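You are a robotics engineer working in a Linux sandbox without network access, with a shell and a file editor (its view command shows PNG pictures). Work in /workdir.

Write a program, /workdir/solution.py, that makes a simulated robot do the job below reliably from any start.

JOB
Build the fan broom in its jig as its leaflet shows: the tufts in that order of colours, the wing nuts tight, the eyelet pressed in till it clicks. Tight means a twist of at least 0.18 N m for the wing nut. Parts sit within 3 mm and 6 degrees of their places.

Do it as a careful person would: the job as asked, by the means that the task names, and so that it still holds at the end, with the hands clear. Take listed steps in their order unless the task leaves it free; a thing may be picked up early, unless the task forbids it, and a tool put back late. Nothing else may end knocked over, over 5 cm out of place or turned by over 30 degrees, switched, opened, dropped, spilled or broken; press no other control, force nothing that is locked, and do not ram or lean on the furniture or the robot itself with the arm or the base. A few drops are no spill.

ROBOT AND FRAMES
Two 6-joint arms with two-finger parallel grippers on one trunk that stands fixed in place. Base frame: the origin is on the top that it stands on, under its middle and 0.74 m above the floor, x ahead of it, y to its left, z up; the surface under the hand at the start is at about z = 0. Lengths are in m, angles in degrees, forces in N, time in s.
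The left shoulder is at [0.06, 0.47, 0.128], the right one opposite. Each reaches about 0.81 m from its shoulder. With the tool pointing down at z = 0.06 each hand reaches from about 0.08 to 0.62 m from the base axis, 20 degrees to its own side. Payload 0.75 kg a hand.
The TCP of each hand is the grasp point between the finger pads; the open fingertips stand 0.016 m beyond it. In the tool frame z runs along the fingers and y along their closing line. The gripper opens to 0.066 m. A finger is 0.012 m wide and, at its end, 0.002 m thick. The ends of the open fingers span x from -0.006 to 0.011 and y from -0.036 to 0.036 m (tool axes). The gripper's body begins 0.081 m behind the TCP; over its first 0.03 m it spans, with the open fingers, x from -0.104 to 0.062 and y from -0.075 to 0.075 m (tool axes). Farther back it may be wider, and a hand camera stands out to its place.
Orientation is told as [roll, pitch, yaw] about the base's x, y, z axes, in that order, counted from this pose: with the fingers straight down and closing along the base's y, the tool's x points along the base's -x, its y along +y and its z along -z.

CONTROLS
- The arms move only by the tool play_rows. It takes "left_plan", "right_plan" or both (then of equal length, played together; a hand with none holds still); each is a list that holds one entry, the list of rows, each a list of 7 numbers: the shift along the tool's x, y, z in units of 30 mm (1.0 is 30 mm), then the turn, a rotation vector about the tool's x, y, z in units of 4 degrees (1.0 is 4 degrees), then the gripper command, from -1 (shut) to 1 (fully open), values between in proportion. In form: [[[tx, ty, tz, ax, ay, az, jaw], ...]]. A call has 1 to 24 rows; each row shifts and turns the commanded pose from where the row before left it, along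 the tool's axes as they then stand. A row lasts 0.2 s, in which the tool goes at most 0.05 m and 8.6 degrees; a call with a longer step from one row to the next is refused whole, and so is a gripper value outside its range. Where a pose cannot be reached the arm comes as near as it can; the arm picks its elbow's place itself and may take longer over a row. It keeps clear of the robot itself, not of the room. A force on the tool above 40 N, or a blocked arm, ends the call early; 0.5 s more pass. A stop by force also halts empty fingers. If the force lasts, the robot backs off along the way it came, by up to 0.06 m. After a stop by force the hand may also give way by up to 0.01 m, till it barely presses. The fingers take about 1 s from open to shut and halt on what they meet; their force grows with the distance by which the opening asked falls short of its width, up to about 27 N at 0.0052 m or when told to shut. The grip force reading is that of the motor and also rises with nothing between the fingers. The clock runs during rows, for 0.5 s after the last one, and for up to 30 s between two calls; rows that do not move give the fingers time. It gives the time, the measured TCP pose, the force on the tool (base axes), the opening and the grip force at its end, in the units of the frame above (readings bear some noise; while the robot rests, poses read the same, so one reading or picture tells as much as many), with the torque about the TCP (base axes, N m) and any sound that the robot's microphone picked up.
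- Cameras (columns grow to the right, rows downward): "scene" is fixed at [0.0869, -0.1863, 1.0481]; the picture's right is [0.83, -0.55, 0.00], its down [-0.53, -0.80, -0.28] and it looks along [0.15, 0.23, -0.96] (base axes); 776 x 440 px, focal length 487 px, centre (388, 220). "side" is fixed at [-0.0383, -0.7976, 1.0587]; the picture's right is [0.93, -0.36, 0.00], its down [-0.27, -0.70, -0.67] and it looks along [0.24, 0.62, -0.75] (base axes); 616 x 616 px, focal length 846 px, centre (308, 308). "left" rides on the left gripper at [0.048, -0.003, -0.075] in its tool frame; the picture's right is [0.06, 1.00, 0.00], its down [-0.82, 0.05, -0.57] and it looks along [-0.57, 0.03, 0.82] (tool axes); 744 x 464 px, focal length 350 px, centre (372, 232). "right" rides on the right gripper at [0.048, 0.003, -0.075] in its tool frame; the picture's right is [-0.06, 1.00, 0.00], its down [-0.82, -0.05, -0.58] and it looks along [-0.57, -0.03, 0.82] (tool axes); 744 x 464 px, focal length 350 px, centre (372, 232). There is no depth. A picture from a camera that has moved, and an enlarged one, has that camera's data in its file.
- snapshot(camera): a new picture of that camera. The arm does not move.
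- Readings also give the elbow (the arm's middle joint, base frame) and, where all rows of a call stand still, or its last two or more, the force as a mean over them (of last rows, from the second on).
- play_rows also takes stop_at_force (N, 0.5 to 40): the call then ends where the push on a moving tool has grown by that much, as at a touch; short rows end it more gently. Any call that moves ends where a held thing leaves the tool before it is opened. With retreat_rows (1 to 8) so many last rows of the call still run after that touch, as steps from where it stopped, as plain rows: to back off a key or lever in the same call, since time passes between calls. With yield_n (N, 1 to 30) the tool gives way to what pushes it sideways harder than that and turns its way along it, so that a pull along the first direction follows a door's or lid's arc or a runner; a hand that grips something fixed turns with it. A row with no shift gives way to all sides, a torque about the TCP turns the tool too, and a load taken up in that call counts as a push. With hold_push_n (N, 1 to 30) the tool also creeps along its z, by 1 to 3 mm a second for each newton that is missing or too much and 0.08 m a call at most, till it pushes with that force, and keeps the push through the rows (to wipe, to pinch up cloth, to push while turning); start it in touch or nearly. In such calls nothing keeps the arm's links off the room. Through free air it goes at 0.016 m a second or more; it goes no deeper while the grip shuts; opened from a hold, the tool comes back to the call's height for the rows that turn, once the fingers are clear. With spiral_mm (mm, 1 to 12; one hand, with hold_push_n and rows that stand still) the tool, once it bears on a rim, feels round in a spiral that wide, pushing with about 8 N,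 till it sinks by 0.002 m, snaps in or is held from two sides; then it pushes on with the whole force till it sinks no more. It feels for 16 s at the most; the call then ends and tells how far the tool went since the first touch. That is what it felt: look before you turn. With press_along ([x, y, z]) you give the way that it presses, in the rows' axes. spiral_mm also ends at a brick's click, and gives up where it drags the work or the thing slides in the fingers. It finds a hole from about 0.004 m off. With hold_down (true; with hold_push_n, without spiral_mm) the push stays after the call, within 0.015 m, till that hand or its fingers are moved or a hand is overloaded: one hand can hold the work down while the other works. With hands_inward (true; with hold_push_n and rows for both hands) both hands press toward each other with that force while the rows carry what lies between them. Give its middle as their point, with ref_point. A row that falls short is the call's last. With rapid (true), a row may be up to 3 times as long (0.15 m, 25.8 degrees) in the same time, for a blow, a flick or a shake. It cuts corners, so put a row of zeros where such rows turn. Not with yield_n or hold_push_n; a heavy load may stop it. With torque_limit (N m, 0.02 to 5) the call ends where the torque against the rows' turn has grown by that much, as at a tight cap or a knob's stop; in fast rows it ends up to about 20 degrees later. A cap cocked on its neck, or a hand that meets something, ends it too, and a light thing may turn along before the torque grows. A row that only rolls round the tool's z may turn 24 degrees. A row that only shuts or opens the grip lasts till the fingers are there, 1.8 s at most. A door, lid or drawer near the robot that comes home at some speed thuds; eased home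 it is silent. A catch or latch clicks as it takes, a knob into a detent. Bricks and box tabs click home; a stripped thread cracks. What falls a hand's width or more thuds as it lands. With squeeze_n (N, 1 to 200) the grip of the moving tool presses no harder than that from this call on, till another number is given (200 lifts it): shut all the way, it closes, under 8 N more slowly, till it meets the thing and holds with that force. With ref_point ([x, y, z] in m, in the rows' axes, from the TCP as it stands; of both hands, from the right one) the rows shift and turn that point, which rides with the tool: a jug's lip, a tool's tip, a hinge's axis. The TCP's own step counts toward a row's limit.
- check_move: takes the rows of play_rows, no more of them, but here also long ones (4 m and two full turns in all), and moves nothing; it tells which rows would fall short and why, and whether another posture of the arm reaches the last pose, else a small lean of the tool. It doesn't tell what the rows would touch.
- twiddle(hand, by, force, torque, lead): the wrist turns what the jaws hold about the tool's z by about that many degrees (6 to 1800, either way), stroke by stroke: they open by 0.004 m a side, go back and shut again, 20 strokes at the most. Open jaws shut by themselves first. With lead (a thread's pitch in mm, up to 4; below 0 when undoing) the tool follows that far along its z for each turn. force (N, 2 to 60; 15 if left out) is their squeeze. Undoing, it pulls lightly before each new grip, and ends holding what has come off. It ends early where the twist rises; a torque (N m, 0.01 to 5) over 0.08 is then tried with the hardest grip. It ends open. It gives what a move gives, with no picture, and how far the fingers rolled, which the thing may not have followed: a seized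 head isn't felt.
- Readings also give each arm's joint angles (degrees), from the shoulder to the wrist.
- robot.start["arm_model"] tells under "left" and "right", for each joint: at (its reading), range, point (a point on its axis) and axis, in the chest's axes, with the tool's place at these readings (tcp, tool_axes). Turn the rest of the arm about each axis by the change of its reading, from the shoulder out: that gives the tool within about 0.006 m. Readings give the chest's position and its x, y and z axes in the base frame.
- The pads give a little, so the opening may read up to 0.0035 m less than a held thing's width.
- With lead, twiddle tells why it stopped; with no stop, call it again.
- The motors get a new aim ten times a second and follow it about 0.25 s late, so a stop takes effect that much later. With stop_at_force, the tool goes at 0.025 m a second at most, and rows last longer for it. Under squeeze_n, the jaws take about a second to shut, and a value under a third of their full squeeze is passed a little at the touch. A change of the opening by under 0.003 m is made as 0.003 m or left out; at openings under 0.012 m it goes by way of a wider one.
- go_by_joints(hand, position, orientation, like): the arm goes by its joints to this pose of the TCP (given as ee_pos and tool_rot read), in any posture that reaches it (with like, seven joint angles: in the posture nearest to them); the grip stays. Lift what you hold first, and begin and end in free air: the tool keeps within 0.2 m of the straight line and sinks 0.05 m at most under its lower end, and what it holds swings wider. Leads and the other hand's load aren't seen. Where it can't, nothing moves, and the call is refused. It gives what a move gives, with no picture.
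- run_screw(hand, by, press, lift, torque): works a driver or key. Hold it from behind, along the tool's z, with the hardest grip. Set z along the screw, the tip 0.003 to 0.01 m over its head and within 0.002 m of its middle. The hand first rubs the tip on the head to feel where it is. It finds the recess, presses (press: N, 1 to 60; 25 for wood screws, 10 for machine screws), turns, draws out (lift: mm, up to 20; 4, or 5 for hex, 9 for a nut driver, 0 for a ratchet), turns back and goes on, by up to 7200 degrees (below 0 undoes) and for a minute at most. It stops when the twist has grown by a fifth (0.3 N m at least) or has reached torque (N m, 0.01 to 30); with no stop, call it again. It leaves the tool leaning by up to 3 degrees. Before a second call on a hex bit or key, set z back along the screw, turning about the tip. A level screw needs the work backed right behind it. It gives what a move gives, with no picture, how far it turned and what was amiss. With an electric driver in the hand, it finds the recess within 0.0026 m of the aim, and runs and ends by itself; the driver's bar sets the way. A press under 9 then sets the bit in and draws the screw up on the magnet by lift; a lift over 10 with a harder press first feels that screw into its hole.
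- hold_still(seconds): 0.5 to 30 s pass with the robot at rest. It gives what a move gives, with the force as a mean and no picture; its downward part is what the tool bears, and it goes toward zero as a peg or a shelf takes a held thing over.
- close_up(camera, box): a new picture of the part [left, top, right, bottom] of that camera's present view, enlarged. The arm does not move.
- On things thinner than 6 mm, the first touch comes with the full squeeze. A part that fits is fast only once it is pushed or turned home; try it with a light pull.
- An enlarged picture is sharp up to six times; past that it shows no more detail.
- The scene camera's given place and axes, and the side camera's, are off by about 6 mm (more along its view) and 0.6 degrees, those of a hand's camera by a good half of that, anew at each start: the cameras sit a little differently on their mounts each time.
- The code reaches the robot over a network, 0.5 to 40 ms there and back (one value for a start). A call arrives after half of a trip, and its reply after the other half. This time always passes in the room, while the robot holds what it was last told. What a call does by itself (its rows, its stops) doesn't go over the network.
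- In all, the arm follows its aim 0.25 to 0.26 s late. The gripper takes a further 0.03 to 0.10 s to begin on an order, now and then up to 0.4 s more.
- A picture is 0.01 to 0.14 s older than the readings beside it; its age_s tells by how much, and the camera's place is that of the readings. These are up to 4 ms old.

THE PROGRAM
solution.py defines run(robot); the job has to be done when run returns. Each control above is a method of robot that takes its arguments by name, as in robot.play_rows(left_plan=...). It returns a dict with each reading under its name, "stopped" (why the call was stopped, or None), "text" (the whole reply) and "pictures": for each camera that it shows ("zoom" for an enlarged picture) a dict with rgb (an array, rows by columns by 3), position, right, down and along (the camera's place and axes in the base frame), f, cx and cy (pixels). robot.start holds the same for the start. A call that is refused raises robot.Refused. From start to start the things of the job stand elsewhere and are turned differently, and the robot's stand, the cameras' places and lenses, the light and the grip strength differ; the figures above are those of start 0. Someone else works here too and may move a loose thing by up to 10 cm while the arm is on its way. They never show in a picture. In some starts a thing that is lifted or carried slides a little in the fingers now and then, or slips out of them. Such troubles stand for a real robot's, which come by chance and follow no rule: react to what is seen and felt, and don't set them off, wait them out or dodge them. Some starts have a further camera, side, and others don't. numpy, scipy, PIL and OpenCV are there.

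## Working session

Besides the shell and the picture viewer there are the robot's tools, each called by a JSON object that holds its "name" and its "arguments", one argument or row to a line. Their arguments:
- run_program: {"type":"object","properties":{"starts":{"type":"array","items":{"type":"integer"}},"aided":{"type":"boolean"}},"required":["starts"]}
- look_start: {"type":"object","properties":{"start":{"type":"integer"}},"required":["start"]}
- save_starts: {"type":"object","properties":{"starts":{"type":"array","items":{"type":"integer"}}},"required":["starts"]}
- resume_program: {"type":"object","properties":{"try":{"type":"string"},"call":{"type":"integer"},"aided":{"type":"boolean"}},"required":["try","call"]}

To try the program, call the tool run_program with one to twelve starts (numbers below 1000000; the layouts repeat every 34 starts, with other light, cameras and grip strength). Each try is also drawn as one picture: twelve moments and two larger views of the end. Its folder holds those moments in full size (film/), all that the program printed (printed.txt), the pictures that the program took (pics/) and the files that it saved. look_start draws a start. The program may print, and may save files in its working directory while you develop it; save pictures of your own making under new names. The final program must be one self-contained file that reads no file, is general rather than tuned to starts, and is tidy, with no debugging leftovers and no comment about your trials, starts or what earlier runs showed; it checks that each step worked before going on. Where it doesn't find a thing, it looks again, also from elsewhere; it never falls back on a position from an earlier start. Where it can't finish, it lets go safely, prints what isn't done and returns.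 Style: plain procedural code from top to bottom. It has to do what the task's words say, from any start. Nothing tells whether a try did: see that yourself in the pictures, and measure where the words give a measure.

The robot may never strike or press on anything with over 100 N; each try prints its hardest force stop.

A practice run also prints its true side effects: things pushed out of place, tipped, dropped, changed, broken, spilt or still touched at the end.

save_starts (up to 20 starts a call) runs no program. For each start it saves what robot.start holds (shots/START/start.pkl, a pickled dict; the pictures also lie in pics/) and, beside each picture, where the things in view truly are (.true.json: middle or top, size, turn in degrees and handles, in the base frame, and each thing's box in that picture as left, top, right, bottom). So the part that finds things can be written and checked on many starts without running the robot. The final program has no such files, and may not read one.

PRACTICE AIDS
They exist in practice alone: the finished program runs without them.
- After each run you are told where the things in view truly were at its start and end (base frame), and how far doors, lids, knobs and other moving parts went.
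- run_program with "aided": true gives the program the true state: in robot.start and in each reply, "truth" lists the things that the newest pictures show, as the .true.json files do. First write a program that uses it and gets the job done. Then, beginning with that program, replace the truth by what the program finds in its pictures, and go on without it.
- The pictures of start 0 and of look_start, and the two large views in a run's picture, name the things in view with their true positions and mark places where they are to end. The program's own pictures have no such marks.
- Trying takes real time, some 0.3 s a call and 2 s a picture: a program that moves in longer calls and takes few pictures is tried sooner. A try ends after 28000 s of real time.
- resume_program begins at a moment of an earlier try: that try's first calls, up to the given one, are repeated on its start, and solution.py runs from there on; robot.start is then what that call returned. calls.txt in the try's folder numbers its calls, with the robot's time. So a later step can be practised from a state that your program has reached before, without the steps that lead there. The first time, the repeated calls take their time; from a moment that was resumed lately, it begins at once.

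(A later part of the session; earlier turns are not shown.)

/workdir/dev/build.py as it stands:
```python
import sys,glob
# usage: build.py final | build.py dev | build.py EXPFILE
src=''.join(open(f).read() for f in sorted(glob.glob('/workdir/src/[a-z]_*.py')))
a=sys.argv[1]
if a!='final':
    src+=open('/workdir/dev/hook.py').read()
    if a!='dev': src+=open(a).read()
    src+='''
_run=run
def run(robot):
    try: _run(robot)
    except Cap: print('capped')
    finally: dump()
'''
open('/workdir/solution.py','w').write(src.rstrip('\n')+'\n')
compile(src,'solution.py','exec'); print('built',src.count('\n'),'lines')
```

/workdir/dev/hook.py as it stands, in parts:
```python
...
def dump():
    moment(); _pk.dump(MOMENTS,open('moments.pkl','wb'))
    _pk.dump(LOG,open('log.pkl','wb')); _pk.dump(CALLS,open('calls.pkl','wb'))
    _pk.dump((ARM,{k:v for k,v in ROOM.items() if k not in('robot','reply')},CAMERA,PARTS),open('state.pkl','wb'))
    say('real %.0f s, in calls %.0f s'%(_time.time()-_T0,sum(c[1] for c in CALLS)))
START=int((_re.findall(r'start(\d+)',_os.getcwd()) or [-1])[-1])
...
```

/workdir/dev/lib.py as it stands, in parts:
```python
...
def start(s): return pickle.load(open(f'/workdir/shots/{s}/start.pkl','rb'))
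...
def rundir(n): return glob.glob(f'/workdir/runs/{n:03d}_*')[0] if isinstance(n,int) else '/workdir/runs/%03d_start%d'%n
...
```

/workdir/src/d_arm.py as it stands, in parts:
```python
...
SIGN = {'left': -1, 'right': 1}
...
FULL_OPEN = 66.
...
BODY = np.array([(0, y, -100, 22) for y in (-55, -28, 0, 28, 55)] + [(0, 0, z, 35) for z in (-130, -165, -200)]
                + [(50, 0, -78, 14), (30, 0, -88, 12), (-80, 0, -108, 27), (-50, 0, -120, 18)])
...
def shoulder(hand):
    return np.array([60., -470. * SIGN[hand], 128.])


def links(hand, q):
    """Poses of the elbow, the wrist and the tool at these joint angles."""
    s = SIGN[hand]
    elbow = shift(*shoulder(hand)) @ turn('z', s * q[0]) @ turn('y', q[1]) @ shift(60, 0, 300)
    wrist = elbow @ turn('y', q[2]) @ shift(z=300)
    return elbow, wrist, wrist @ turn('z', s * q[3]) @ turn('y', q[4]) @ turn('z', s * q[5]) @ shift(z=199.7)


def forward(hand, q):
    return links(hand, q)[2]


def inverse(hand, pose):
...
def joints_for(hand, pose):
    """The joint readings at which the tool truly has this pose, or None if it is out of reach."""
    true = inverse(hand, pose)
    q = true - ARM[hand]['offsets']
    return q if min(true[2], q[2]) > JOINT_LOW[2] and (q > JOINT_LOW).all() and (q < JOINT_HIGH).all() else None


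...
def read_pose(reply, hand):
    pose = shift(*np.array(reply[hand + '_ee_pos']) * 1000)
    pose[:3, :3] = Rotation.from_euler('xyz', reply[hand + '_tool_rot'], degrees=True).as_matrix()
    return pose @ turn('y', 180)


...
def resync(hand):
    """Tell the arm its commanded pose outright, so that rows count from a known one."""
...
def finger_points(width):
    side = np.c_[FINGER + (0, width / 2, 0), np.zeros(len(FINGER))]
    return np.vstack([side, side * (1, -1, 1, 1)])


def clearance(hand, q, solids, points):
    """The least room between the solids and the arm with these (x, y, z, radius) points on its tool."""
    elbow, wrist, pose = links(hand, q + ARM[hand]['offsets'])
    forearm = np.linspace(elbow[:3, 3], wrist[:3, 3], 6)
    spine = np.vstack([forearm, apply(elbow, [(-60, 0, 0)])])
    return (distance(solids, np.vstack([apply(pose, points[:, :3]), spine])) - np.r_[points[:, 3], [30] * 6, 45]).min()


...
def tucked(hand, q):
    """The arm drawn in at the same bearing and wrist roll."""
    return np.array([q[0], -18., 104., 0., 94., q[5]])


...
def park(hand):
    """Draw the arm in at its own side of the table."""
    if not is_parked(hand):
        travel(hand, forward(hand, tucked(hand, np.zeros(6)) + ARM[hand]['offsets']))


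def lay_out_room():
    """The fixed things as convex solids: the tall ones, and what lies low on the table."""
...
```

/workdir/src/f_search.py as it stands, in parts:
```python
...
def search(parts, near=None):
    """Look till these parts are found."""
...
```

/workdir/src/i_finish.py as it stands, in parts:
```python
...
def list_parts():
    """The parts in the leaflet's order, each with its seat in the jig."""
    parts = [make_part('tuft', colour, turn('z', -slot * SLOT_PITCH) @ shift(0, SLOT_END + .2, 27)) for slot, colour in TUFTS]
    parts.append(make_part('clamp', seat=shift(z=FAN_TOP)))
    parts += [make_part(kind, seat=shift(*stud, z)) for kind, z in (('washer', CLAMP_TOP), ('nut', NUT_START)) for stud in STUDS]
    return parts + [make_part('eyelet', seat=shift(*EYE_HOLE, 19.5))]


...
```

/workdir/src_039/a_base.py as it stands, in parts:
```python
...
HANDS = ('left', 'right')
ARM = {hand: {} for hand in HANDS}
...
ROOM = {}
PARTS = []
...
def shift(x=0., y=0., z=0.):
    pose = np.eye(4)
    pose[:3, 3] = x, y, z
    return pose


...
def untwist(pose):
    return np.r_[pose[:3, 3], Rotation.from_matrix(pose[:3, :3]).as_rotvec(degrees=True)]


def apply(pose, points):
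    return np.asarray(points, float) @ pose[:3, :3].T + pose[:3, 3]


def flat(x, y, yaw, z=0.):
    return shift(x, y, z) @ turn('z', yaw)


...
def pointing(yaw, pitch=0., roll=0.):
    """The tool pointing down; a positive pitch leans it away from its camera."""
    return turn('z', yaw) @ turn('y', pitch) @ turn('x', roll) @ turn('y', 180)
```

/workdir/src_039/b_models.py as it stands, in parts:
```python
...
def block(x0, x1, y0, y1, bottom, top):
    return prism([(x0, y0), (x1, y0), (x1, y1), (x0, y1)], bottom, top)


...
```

{"name": "resume_program", "arguments": {
  "try": "040_start29",
  "call": 66,
  "aided": true
}}

```text
start 29: the program ran to its end; ended at 250 s after 2 calls; force stops 0; side effects: none; picture: runs/041_start29/film.png
truly, at the start (base frame, m): green bound tuft middle [0.331, 0.424, 0.007], turned -90.0 degrees; red bound tuft middle [0.511, 0.531, 0.007], turned -76.0 degrees; yellow bound tuft middle [0.045, 0.22, 0.007], turned 113.0 degrees; blue bound tuft middle [0.502, 0.34, 0.007], turned -80.0 degrees; yellow bound tuft middle [0.614, 0.435, 0.007], turned -80.0 degrees; red bound tuft middle [0.186, 0.356, 0.007], turned -97.0 degrees; green bound tuft middle [0.418, 0.392, 0.007], turned -97.0 degrees; clamp bar middle [0.439, -0.373, 0.005], turned 5.0 degrees; washer middle [0.51, -0.055, 0.013], turned -90.0 degrees; washer middle [0.508, -0.114, 0.013], turned -94.0 degrees; washer middle [0.51, -0.165, 0.013], turned -90.0 degrees; wing nut middle [0.211, 0.207, 0.007], turned -143.0 degrees; wing nut middle [0.285, -0.148, 0.007], turned -4.0 degrees; wing nut middle [0.076, -0.065, 0.007], turned -86.0 degrees; hanging eyelet middle [0.139, -0.052, 0.011], turned 153.0 degrees; broom stock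 middle [0.385, 0.025, 0.033], turned -90.0 degrees
truly, at the end (base frame, m): green bound tuft middle [0.331, 0.424, 0.007], turned -90.0 degrees; red bound tuft middle [0.511, 0.531, 0.007], turned -76.0 degrees; yellow bound tuft middle [0.045, 0.22, 0.007], turned 113.0 degrees; blue bound tuft middle [0.502, 0.34, 0.007], turned -80.0 degrees; yellow bound tuft middle [0.614, 0.435, 0.007], turned -80.0 degrees; red bound tuft middle [0.186, 0.356, 0.007], turned -97.0 degrees; green bound tuft middle [0.418, 0.392, 0.007], turned -97.0 degrees; clamp bar middle [0.439, -0.373, 0.005], turned 5.0 degrees; washer middle [0.51, -0.055, 0.013], turned -90.0 degrees; washer middle [0.508, -0.114, 0.013], turned -94.0 degrees; washer middle [0.51, -0.165, 0.013], turned -90.0 degrees; wing nut middle [0.211, 0.207, 0.007], turned -143.0 degrees; wing nut middle [0.285, -0.148, 0.007], turned -4.0 degrees; wing nut middle [0.076, -0.065, 0.007], turned -86.0 degrees; hanging eyelet middle [0.139, -0.052, 0.011], turned 153.0 degrees; broom stock middle [0.385, 0.025, 0.033], turned -90.0 degrees
[-0.05  2.56 25.65 -0.07 -0.22 -0.18] [116.37  10.46 123.64 -59.01  49.36 -47.19] [ 44.7  -87.03  43.92]
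right hand would fall short: row 1, 2, 3, 4 (row 1: the arm would meet the robot's body; short by 0.004 m and 0.0 degrees; no clear posture reaches the last pose from here)
t: 250.1
left_ee_pos: [0.3246, 0.4706, 0.2583]
left_tool_rot: [0.0, -1.3, -0.2]
left_contact_force: [1.6, -1.0, -0.7]
left_ft_torque: [0.03, -0.02, 0.01]
left_gripper_width: 0.0661
left_finger_force: 0.0
left_joint angles: [-0.2, -18.4, 0.0, 103.4, 0.0, 93.8, -0.4]
left_elbow: [0.0219, 0.4701, 0.4309]
right_ee_pos: [0.0146, -0.0824, 0.0551]
right_tool_rot: [-15.7, 40.3, -160.5]
right_contact_force: [-0.9, -0.4, 3.6]
right_ft_torque: [-0.09, -0.13, -0.2]
right_gripper_width: 0.0661
right_finger_f
{'stopped': None, 't': 250.1, 'right_ee_pos': [0.0146, -0.0824, 0.0551], 'right_tool_rot': [-15.7, 40.3, -160.5], 'right_contact_force': [-0.9, -0.4, 3.6], 'right_ft_torque': [-0.09, -0.13, -0.2], 'right_gripper_width': 0.0661, 'right_finger_force': 0.1, 'right_joint angles': [116.1, 10.8, 0.0, 123.7, -59.3, 49.1, -47.0], 'right_elbow': [0.01, -0.3672, 0.412], 'right hand out of reach, approached as far as the arm can': "row 1 (row 1: the arm would meet the robot's body; short by 0.004 m and 0.0 degrees)", "right joints allow a turn about the tool's z of": [140.0, 0.0], 'chest position': [0.0003, -0.0001, 0.1281], 'chest axes': [[1.0, 0.0, 0.0], [0.0, 1.0, 0.0], [0.0, 0.0, 1.0]]}
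```

{"name": "resume_program", "arguments": {
  "try": "040_start21",
  "call": 56,
  "aided": true
}}

```text
start 21: the program ran to its end; ended at 260 s after 2 calls; force stops 0; side effects: none; picture: runs/042_start21/film.png
truly, at the start (base frame, m): green bound tuft middle [0.387, 0.137, 0.007], turned 178.0 degrees; red bound tuft middle [0.474, 0.281, 0.007], turned -90.0 degrees; yellow bound tuft middle [0.17, 0.279, 0.007], turned -69.0 degrees; blue bound tuft middle [0.153, 0.017, 0.007], turned -75.0 degrees; yellow bound tuft middle [0.562, 0.259, 0.007], turned -85.0 degrees; red bound tuft middle [0.296, 0.259, 0.007], turned -87.0 degrees; green bound tuft middle [0.382, 0.298, 0.007], turned -86.0 degrees; clamp bar middle [0.302, -0.417, 0.005], turned 128.0 degrees; washer middle [0.51, -0.205, 0.013], turned -90.0 degrees; washer middle [0.51, -0.26, 0.013], turned -90.0 degrees; washer middle [0.51, -0.315, 0.013], turned -90.0 degrees; wing nut middle [0.468, -0.325, 0.007], turned 72.0 degrees; wing nut middle [0.544, -0.109, 0.007], turned 10.0 degrees; wing nut middle [0.229, -0.268, 0.007], turned -35.0 degrees; hanging eyelet middle [0.241, -0.117, 0.011], turned 97.0 degrees; broom stock middle [0.385, -0.125, 0.033], turned -90.0 degrees
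truly, at the end (base frame, m): green bound tuft middle [0.387, 0.137, 0.007], turned 178.0 degrees; red bound tuft middle [0.474, 0.281, 0.007], turned -90.0 degrees; yellow bound tuft middle [0.17, 0.279, 0.007], turned -69.0 degrees; blue bound tuft middle [0.153, 0.017, 0.007], turned -75.0 degrees; yellow bound tuft middle [0.562, 0.259, 0.007], turned -85.0 degrees; red bound tuft middle [0.296, 0.259, 0.007], turned -87.0 degrees; green bound tuft middle [0.382, 0.298, 0.007], turned -86.0 degrees; clamp bar middle [0.302, -0.417, 0.005], turned 128.0 degrees; washer middle [0.51, -0.205, 0.013], turned -90.0 degrees; washer middle [0.51, -0.26, 0.013], turned -90.0 degrees; washer middle [0.51, -0.315, 0.013], turned -90.0 degrees; wing nut middle [0.468, -0.325, 0.007], turned 72.0 degrees; wing nut middle [0.544, -0.109, 0.007], turned 10.0 degrees; wing nut middle [0.229, -0.268, 0.007], turned -35.0 degrees; hanging eyelet middle [0.241, -0.117, 0.011], turned 97.0 degrees; broom stock middle [0.385, -0.125, 0.033], turned -90.0 degrees
[ 0.41 -0.71 25.58  0.32  0.02 -0.3 ] [ 49.02 -28.65 156.56   2.38  26.43 170.67] [ 214.61 -286.98   43.15]
right hand would fall short: row 3, 4 (row 3: the arm would meet the robot's body; short by 0.006 m and 0.0 degrees; no clear posture reaches the last pose from here; it does with the tool turned by [-14.0, -2.0, -5.0] degrees about the base axes)
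t: 260.0
left_ee_pos: [0.3234, 0.4699, 0.2619]
left_tool_rot: [0.2, -1.6, 0.1]
left_contact_force: [-0.3, 0.1, 0.0]
left_ft_torque: [0.0, -0.02, -0.02]
left_gripper_width: 0.066
left_finger_force: 0.1
left_joint angles: [0.2, -18.9, 0.0, 103.0, -0.2, 94.3, 0.2]
left_elbow: [0.0188, 0.47, 0.4309]
right_ee_pos: [0.213, -0.2887, 0.0452]
right_tool_rot: [2.5, 25.6, -123.1]
right_contact_force: [1.1, 0.1, 5.3]
right_ft_torque: [-0.24, 0.12, 0.05]
right_gripper_width: 0.066
right_finger_force: 0.1
rig
{'stopped': None, 't': 260.0, 'right_ee_pos': [0.213, -0.2887, 0.0452], 'right_tool_rot': [2.5, 25.6, -123.1], 'right_contact_force': [1.1, 0.1, 5.3], 'right_ft_torque': [-0.24, 0.12, 0.05], 'right_gripper_width': 0.066, 'right_finger_force': 0.1, 'right_joint angles': [49.0, -25.1, 0.0, 156.8, 2.5, 22.5, 170.6], 'right_elbow': [0.0121, -0.525, 0.4248], 'right hand out of reach, approached as far as the arm can': "row 3 (row 3: the arm would meet the robot's body; short by 0.006 m and 0.0 degrees)", "right joints allow a turn about the tool's z of": [0.0, -340.0], 'chest position': [0.0001, -0.0001, 0.1279], 'chest axes': [[1.0, 0.0, 0.0], [0.0, 1.0, 0.0], [0.0, 0.0, 1.0]]}
```

```bash
cd /workdir; cat > exp/r2.py <<'EOF'
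def run(robot):
    PARTS[:]=list_parts()
    ROOM.update(robot=robot, views=[], heard='', mistakes=[], play=np.zeros(6), jig=flat(360, -90, 0), leaflet=shift(150, 95)); lay_out_room()
    for hand in HANDS:
        pose = read_pose(robot.start, hand)
        ARM[hand].update({'q': inverse(hand, pose), 'sent': pose, 'offsets': np.zeros(6), 'joints': robot.start[hand + '_joint angles'], 'jaw': FULL_OPEN, 'width': FULL_OPEN,'load': np.zeros((0, 4)), 'part': None})
    for hand in HANDS: resync(hand); park(hand)
    rng=np.random.default_rng(START); out=[]; t0=_time.time(); pts=np.vstack([BODY,finger_points(66)])
    while len(out)<900 and _time.time()-t0<500:
        hand=HANDS[rng.integers(2)]
        if rng.random()<.5: r,a=rng.uniform(110,330),rng.uniform(-30,100); p=shoulder(hand)[:2]+r*np.array([np.cos(np.radians(a)),SIGN[hand]*np.sin(np.radians(a))])
        else: p=np.array([rng.uniform(0,220),-SIGN[hand]*rng.uniform(-120,250)])
        pose=shift(*p,rng.uniform(15,60))@pointing(rng.uniform(-180,180),rng.uniform(-50,50),rng.uniform(-10,10))
        q=joints_for(hand,pose)
        if q is None or clearance(hand,q,ROOM['tall'],pts)<-5: continue
        via=[tucked(hand,q)]; hi=joints_for(hand,shift(z=90)@pose)
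        if hi is not None: via.append(hi)
        stops=[ARM[hand]['q']]+via+[q]; path=[a+(b-a)*s for a,b in zip(stops,stops[1:]) for s in (.25,.5,.75,1)]
        last=ARM[hand]['sent']; rows=[]
        for j in path:
            P=forward(hand,j); s=untwist(inv(last)@P); last=P; rows.append([*map(float,s[:3]/30),*map(float,s[3:]/4),1.])
        try: rep=robot.check_move(**{hand+'_plan':[rows]})
        except robot.Refused as e: continue
        out.append((hand,q,len(rows),rep['text']))
    _pk.dump(out,open('probe.pkl','wb')); print(len(out),_time.time()-t0,{k:v for k,v in rep.items() if k!='truth'})
EOF
python3 dev/build.py exp/r2.py
```

```text
built 2088 lines
```

{"name": "run_program", "arguments": {
  "starts": [21,29],
  "aided": true
}}

```text
start 21: the program ran to its end; ended at 19 s after 904 calls; force stops 0; side effects: none; picture: runs/043_start21/film.png
truly, at the start (base frame, m): green bound tuft middle [0.387, 0.137, 0.007], turned 178.0 degrees; red bound tuft middle [0.474, 0.281, 0.007], turned -90.0 degrees; yellow bound tuft middle [0.17, 0.279, 0.007], turned -69.0 degrees; blue bound tuft middle [0.153, 0.017, 0.007], turned -75.0 degrees; yellow bound tuft middle [0.562, 0.259, 0.007], turned -85.0 degrees; red bound tuft middle [0.296, 0.259, 0.007], turned -87.0 degrees; green bound tuft middle [0.382, 0.298, 0.007], turned -86.0 degrees; clamp bar middle [0.302, -0.417, 0.005], turned 128.0 degrees; washer middle [0.51, -0.205, 0.013], turned -90.0 degrees; washer middle [0.51, -0.26, 0.013], turned -90.0 degrees; washer middle [0.51, -0.315, 0.013], turned -90.0 degrees; wing nut middle [0.468, -0.325, 0.007], turned 72.0 degrees; wing nut middle [0.544, -0.109, 0.007], turned 10.0 degrees; wing nut middle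 [0.229, -0.268, 0.007], turned -35.0 degrees; hanging eyelet middle [0.241, -0.117, 0.011], turned 97.0 degrees; broom stock middle [0.385, -0.125, 0.033], turned -90.0 degrees
truly, at the end (base frame, m): green bound tuft middle [0.387, 0.137, 0.007], turned 178.0 degrees; red bound tuft middle [0.474, 0.281, 0.007], turned -90.0 degrees; yellow bound tuft middle [0.17, 0.279, 0.007], turned -69.0 degrees; blue bound tuft middle [0.153, 0.017, 0.007], turned -75.0 degrees; yellow bound tuft middle [0.562, 0.259, 0.007], turned -85.0 degrees; red bound tuft middle [0.296, 0.259, 0.007], turned -87.0 degrees; green bound tuft middle [0.382, 0.298, 0.007], turned -86.0 degrees; clamp bar middle [0.302, -0.417, 0.005], turned 128.0 degrees; washer middle [0.51, -0.205, 0.013], turned -90.0 degrees; washer middle [0.51, -0.26, 0.013], turned -90.0 degrees; washer middle [0.51, -0.315, 0.013], turned -90.0 degrees; wing nut middle [0.468, -0.325, 0.007], turned 72.0 degrees; wing nut middle [0.544, -0.109, 0.007], turned 10.0 degrees; wing nut middle [0.229, -0.268, 0.007], turned -35.0 degrees; hanging eyelet middle [0.241, -0.117, 0.011], turned 97.0 degrees; top flange middle [0.375, -0.74, 0.009], turned -90.0 degrees
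900 77.08797693252563 {'stopped': None, 'text': 'every row is in reach', 'every row is in reach': '', 'pictures': {}}

start 29: the program ran to its end; ended at 48 s after 905 calls; force stops 0; side effects: none; picture: runs/043_start29/film.png
truly, at the start (base frame, m): green bound tuft middle [0.331, 0.424, 0.007], turned -90.0 degrees; red bound tuft middle [0.511, 0.531, 0.007], turned -76.0 degrees; yellow bound tuft middle [0.045, 0.22, 0.007], turned 113.0 degrees; blue bound tuft middle [0.502, 0.34, 0.007], turned -80.0 degrees; yellow bound tuft middle [0.614, 0.435, 0.007], turned -80.0 degrees; red bound tuft middle [0.186, 0.356, 0.007], turned -97.0 degrees; green bound tuft middle [0.418, 0.392, 0.007], turned -97.0 degrees; clamp bar middle [0.439, -0.373, 0.005], turned 5.0 degrees; washer middle [0.51, -0.055, 0.013], turned -90.0 degrees; washer middle [0.508, -0.114, 0.013], turned -94.0 degrees; washer middle [0.51, -0.165, 0.013], turned -90.0 degrees; wing nut middle [0.211, 0.207, 0.007], turned -143.0 degrees; wing nut middle [0.285, -0.148, 0.007], turned -4.0 degrees; wing nut middle [0.076, -0.065, 0.007], turned -86.0 degrees; hanging eyelet middle [0.139, -0.052, 0.011], turned 153.0 degrees; broom stock middle [0.385, 0.025, 0.033], turned -90.0 degrees
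truly, at the end (base frame, m): green bound tuft middle [0.331, 0.424, 0.007], turned -90.0 degrees; red bound tuft middle [0.511, 0.531, 0.007], turned -76.0 degrees; yellow bound tuft middle [0.045, 0.22, 0.007], turned 113.0 degrees; blue bound tuft middle [0.502, 0.34, 0.007], turned -80.0 degrees; yellow bound tuft middle [0.614, 0.435, 0.007], turned -80.0 degrees; red bound tuft middle [0.186, 0.356, 0.007], turned -97.0 degrees; green bound tuft middle [0.418, 0.392, 0.007], turned -97.0 degrees; clamp bar middle [0.439, -0.373, 0.005], turned 5.0 degrees; washer middle [0.51, -0.055, 0.013], turned -90.0 degrees; washer middle [0.508, -0.114, 0.013], turned -94.0 degrees; washer middle [0.51, -0.165, 0.013], turned -90.0 degrees; wing nut middle [0.211, 0.207, 0.007], turned -143.0 degrees; wing nut middle [0.285, -0.148, 0.007], turned -4.0 degrees; wing nut middle [0.076, -0.065, 0.007], turned -86.0 degrees; hanging eyelet middle [0.139, -0.052, 0.011], turned 153.0 degrees; top flange middle [0.375, -0.59, 0.009], turned -90.0 degrees
900 87.2652223110199 {'stopped': None, 'text': 'every row is in reach', 'every row is in reach': '', 'pictures': {}}
```

```bash
cd /workdir; dev/py <<'EOF'
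import re,collections
ROOM.update(jig=flat(360,-90,0),leaflet=shift(150,95)); lay_out_room()
for h in HANDS: ARM[h].update(offsets=np.zeros(6))
D=[]; cnt=collections.Counter(); pts=np.vstack([BODY,finger_points(66)])
for st in (21,29):
    for h,q,n,t in pickle.load(open(rundir((43,st))+'/probe.pkl','rb')):
        m=re.search(r'short: row ([\d, ]+)',t); rows=[int(x) for x in m.group(1).replace(',',' ').split()] if m else []
        why=re.search(r'\(row \d+: ([^;]*)',t); cnt[(n in rows, why and why.group(1))]+=1
        mast=clearance(h,q,ROOM['tall'][:3],pts); base=clearance(h,q,ROOM['tall'][3:7],pts)
        D.append((st,h,q,n in rows,bool(rows),mast,base))
print(cnt); pickle.dump(D,open('/tmp/D.pkl','wb'))
for name,k,o in (('mast',5,6),('base',6,5)):
    for lo in (-5,0,6,12,18,24,32,45,70):
        hi={-5:0,0:6,6:12,12:18,18:24,24:32,32:45,45:70,70:999}[lo]
        S=[d for d in D if lo<=d[k]<hi and d[o]>d[k]]; print(name,lo,len(S),'last short',sum(d[3] for d in S),'any',sum(d[4] for d in S))
for d in [d for d in D if d[3] and min(d[5:])>20][:25]: print(d[0],d[1],d[2].round(),np.round(d[5:]),forward(d[1],d[2])[:3,3].round())
EOF
```

```text
Counter({(False, None): 1647, (True, "the arm would meet the robot's body"): 153})
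mast -5 26 last short 12 any 12
mast 0 30 last short 10 any 10
mast 6 30 last short 3 any 3
mast 12 40 last short 1 any 1
mast 18 34 last short 0 any 0
mast 24 59 last short 0 any 0
mast 32 98 last short 0 any 0
mast 45 194 last short 0 any 0
mast 70 273 last short 0 any 0
base -5 19 last short 18 any 18
base 0 22 last short 21 any 21
base 6 23 last short 20 any 20
base 12 37 last short 29 any 29
base 18 35 last short 22 any 22
base 24 42 last short 9 any 9
base 32 111 last short 8 any 8
base 45 205 last short 0 any 0
base 70 522 last short 0 any 0
21 left [ 60.  -6. 158. -57.  52. 149.] [265.  25.] [248. 405.  17.]
21 right [  8. -20. 156.  -1.  44. 140.] [373.  21.] [ 221. -451.   15.]
21 left [   7.  -24.  156.   10.   42. -121.] [332.  23.] [232. 424.  27.]
21 right [ 74.  -7. 147. -33.  73. -39.] [199.  32.] [ 197. -373.   56.]
21 left [ 74. -12. 151. -32.  69. -26.] [217.  21.] [189. 381.  50.]
21 right [ 45. -13. 145.  -1.  73. -20.] [276.  26.] [ 151. -384.   51.]
21 right [  0.  -3. 144.  19.  77.  20.] [358.  20.] [ 180. -405.   49.]
21 right [ 31. -16. 149.  10.  53.  53.] [308.  26.] [ 194. -356.   29.]
21 right [ -49.  -16.  149.   19.   59. -127.] [322.  24.] [ 206. -552.   41.]
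21 right [ 21. -26. 153.  24.  58.  48.] [309.  21.] [ 177. -351.   56.]
21 right [124. -11. 148. -27.  67. 157.] [177.  21.] [  51. -308.   44.]
21 left [ 35.  -3. 159.  60.  54.  28.] [209.  22.] [ 98. 274.  18.]
21 right [125. -11. 147. -24.  73. -23.] [184.  22.] [  52. -322.   56.]
21 left [120.   0. 143. -24.  77. -30.] [169.  22.] [ 68. 323.  44.]
21 left [ 13. -20. 151.   8.  52. 117.] [353.  33.] [219. 410.  35.]
29 right [  7. -17. 158.  45.  16. 111.] [370.  36.] [ 299. -398.   23.]
29 left [ 53. -14. 157. -47.  41. 129.] [287.  32.] [247. 385.  18.]
29 left [ 64. -18. 157.  10.  22. 144.] [212.  31.] [148. 260.  17.]
29 left [  38.  -20.  159.  -53.   16. -108.] [310.  39.] [288. 350.  39.]
29 left [-12. -19. 147.  13.  67.  50.] [354.  21.] [213. 460.  57.]
29 left [ 19.   5. 135.  13.  85.  12.] [316.  29.] [180. 381.  55.]
29 left [ 16. -26. 158. -20.  48.  74.] [385.  24.] [221. 476.  32.]
29 left [ 35. -23. 149.   9.  64.  42.] [287.  26.] [165. 361.  56.]
29 left [ 12.   1. 139.  12.  84.  17.] [335.  32.] [174. 403.  57.]
29 right [-10. -18. 159.  54.  42.  78.] [357.  38.] [ 262. -396.   35.]
```

```bash
cd /workdir; dev/py <<'EOF'
from scipy.optimize import minimize
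D=[d for d in pickle.load(open('/tmp/D.pkl','rb')) if d[6]<d[5] and d[6]<90]
y=np.array([d[3] for d in D]); print(len(y),y.sum())
T=np.array([forward(d[1],d[2]) for d in D]); S=np.array([shoulder(d[1]) for d in D]); E=np.array([apply(links(d[1],d[2])[0],(-0,0,0)) for d in D])
def seg(P,a,b):
    ab=(b-a)[:,None]; t=np.clip(((P-a[:,None])*ab).sum(2)/(ab*ab).sum(2),0,1); return norm(P-a[:,None]-t[...,None]*ab,axis=2)
def world(pts): return np.einsum('nij,kj->nki',T[:,:3,:3],pts[:,:3])+T[:,None,:3,3]
def best(f):
    o=np.argsort(f); ys=y[o]; err=np.cumsum(~ys)+(ys.sum()-np.cumsum(ys)); k=err.argmin(); return err[k],round(f[o][k],1),round(f[y].max(),1),int((f[~y]<f[y].max()).sum())
B=world(BODY)
for top in (0,20,40,60,80):
    print('body',top,best((seg(B,S*(1,1,0),S+(0,0,top))-BODY[:,3]).min(1)))
for z0,z1 in ((0,-200),(-30,-200),(-60,-200),(-80,-200),(-60,-130)):
    ax=np.array([(0,0,z) for z in np.linspace(z0,z1,9)]); print('axis',z0,z1,best(seg(world(ax),S*(1,1,0),S).min(1)))
def f(x):
    pts=block(-x[0],x[1],-x[2],x[2],-81-x[3],-81); g=np.array([(a,b,c) for a in np.linspace(-x[0],x[1],7) for b in np.linspace(-x[2],x[2],7) for c in np.linspace(-81-x[3],-81,4)])
    return seg(world(g),S*(1,1,0),S+(0,0,x[4])).min(1)
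for x in ((104,62,75,30,0),(104,62,75,30,30),(104,62,75,80,0),(104,62,60,60,0),(60,60,75,60,0),(104,30,50,60,0)): print(x,best(f(x)))
EOF
```

```text
694 127
body 0 (np.int64(69), np.float64(106.0), np.float64(154.7), 244)
body 20 (np.int64(70), np.float64(105.7), np.float64(153.9), 248)
body 40 (np.int64(70), np.float64(105.7), np.float64(153.9), 253)
body 60 (np.int64(70), np.float64(105.7), np.float64(153.9), 254)
body 80 (np.int64(70), np.float64(105.7), np.float64(153.9), 255)
axis 0 -200 (np.int64(48), np.float64(157.6), np.float64(188.1), 157)
axis -30 -200 (np.int64(42), np.float64(159.1), np.float64(188.0), 131)
axis -60 -200 (np.int64(41), np.float64(165.6), np.float64(188.0), 105)
axis -80 -200 (np.int64(51), np.float64(171.7), np.float64(199.1), 155)
axis -60 -130 (np.int64(39), np.float64(166.9), np.float64(195.0), 133)
(104, 62, 75, 30, 0) (np.int64(86), np.float64(92.7), np.float64(147.5), 338)
(104, 62, 75, 30, 30) (np.int64(84), np.float64(85.6), np.float64(147.2), 342)
(104, 62, 75, 80, 0) (np.int64(91), np.float64(77.1), np.float64(147.5), 360)
(104, 62, 60, 60, 0) (np.int64(92), np.float64(82.9), np.float64(147.5), 301)
(60, 60, 75, 60, 0) (np.int64(65), np.float64(82.4), np.float64(148.7), 300)
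(104, 30, 50, 60, 0) (np.int64(96), np.float64(108.6), np.float64(168.6), 322)
```

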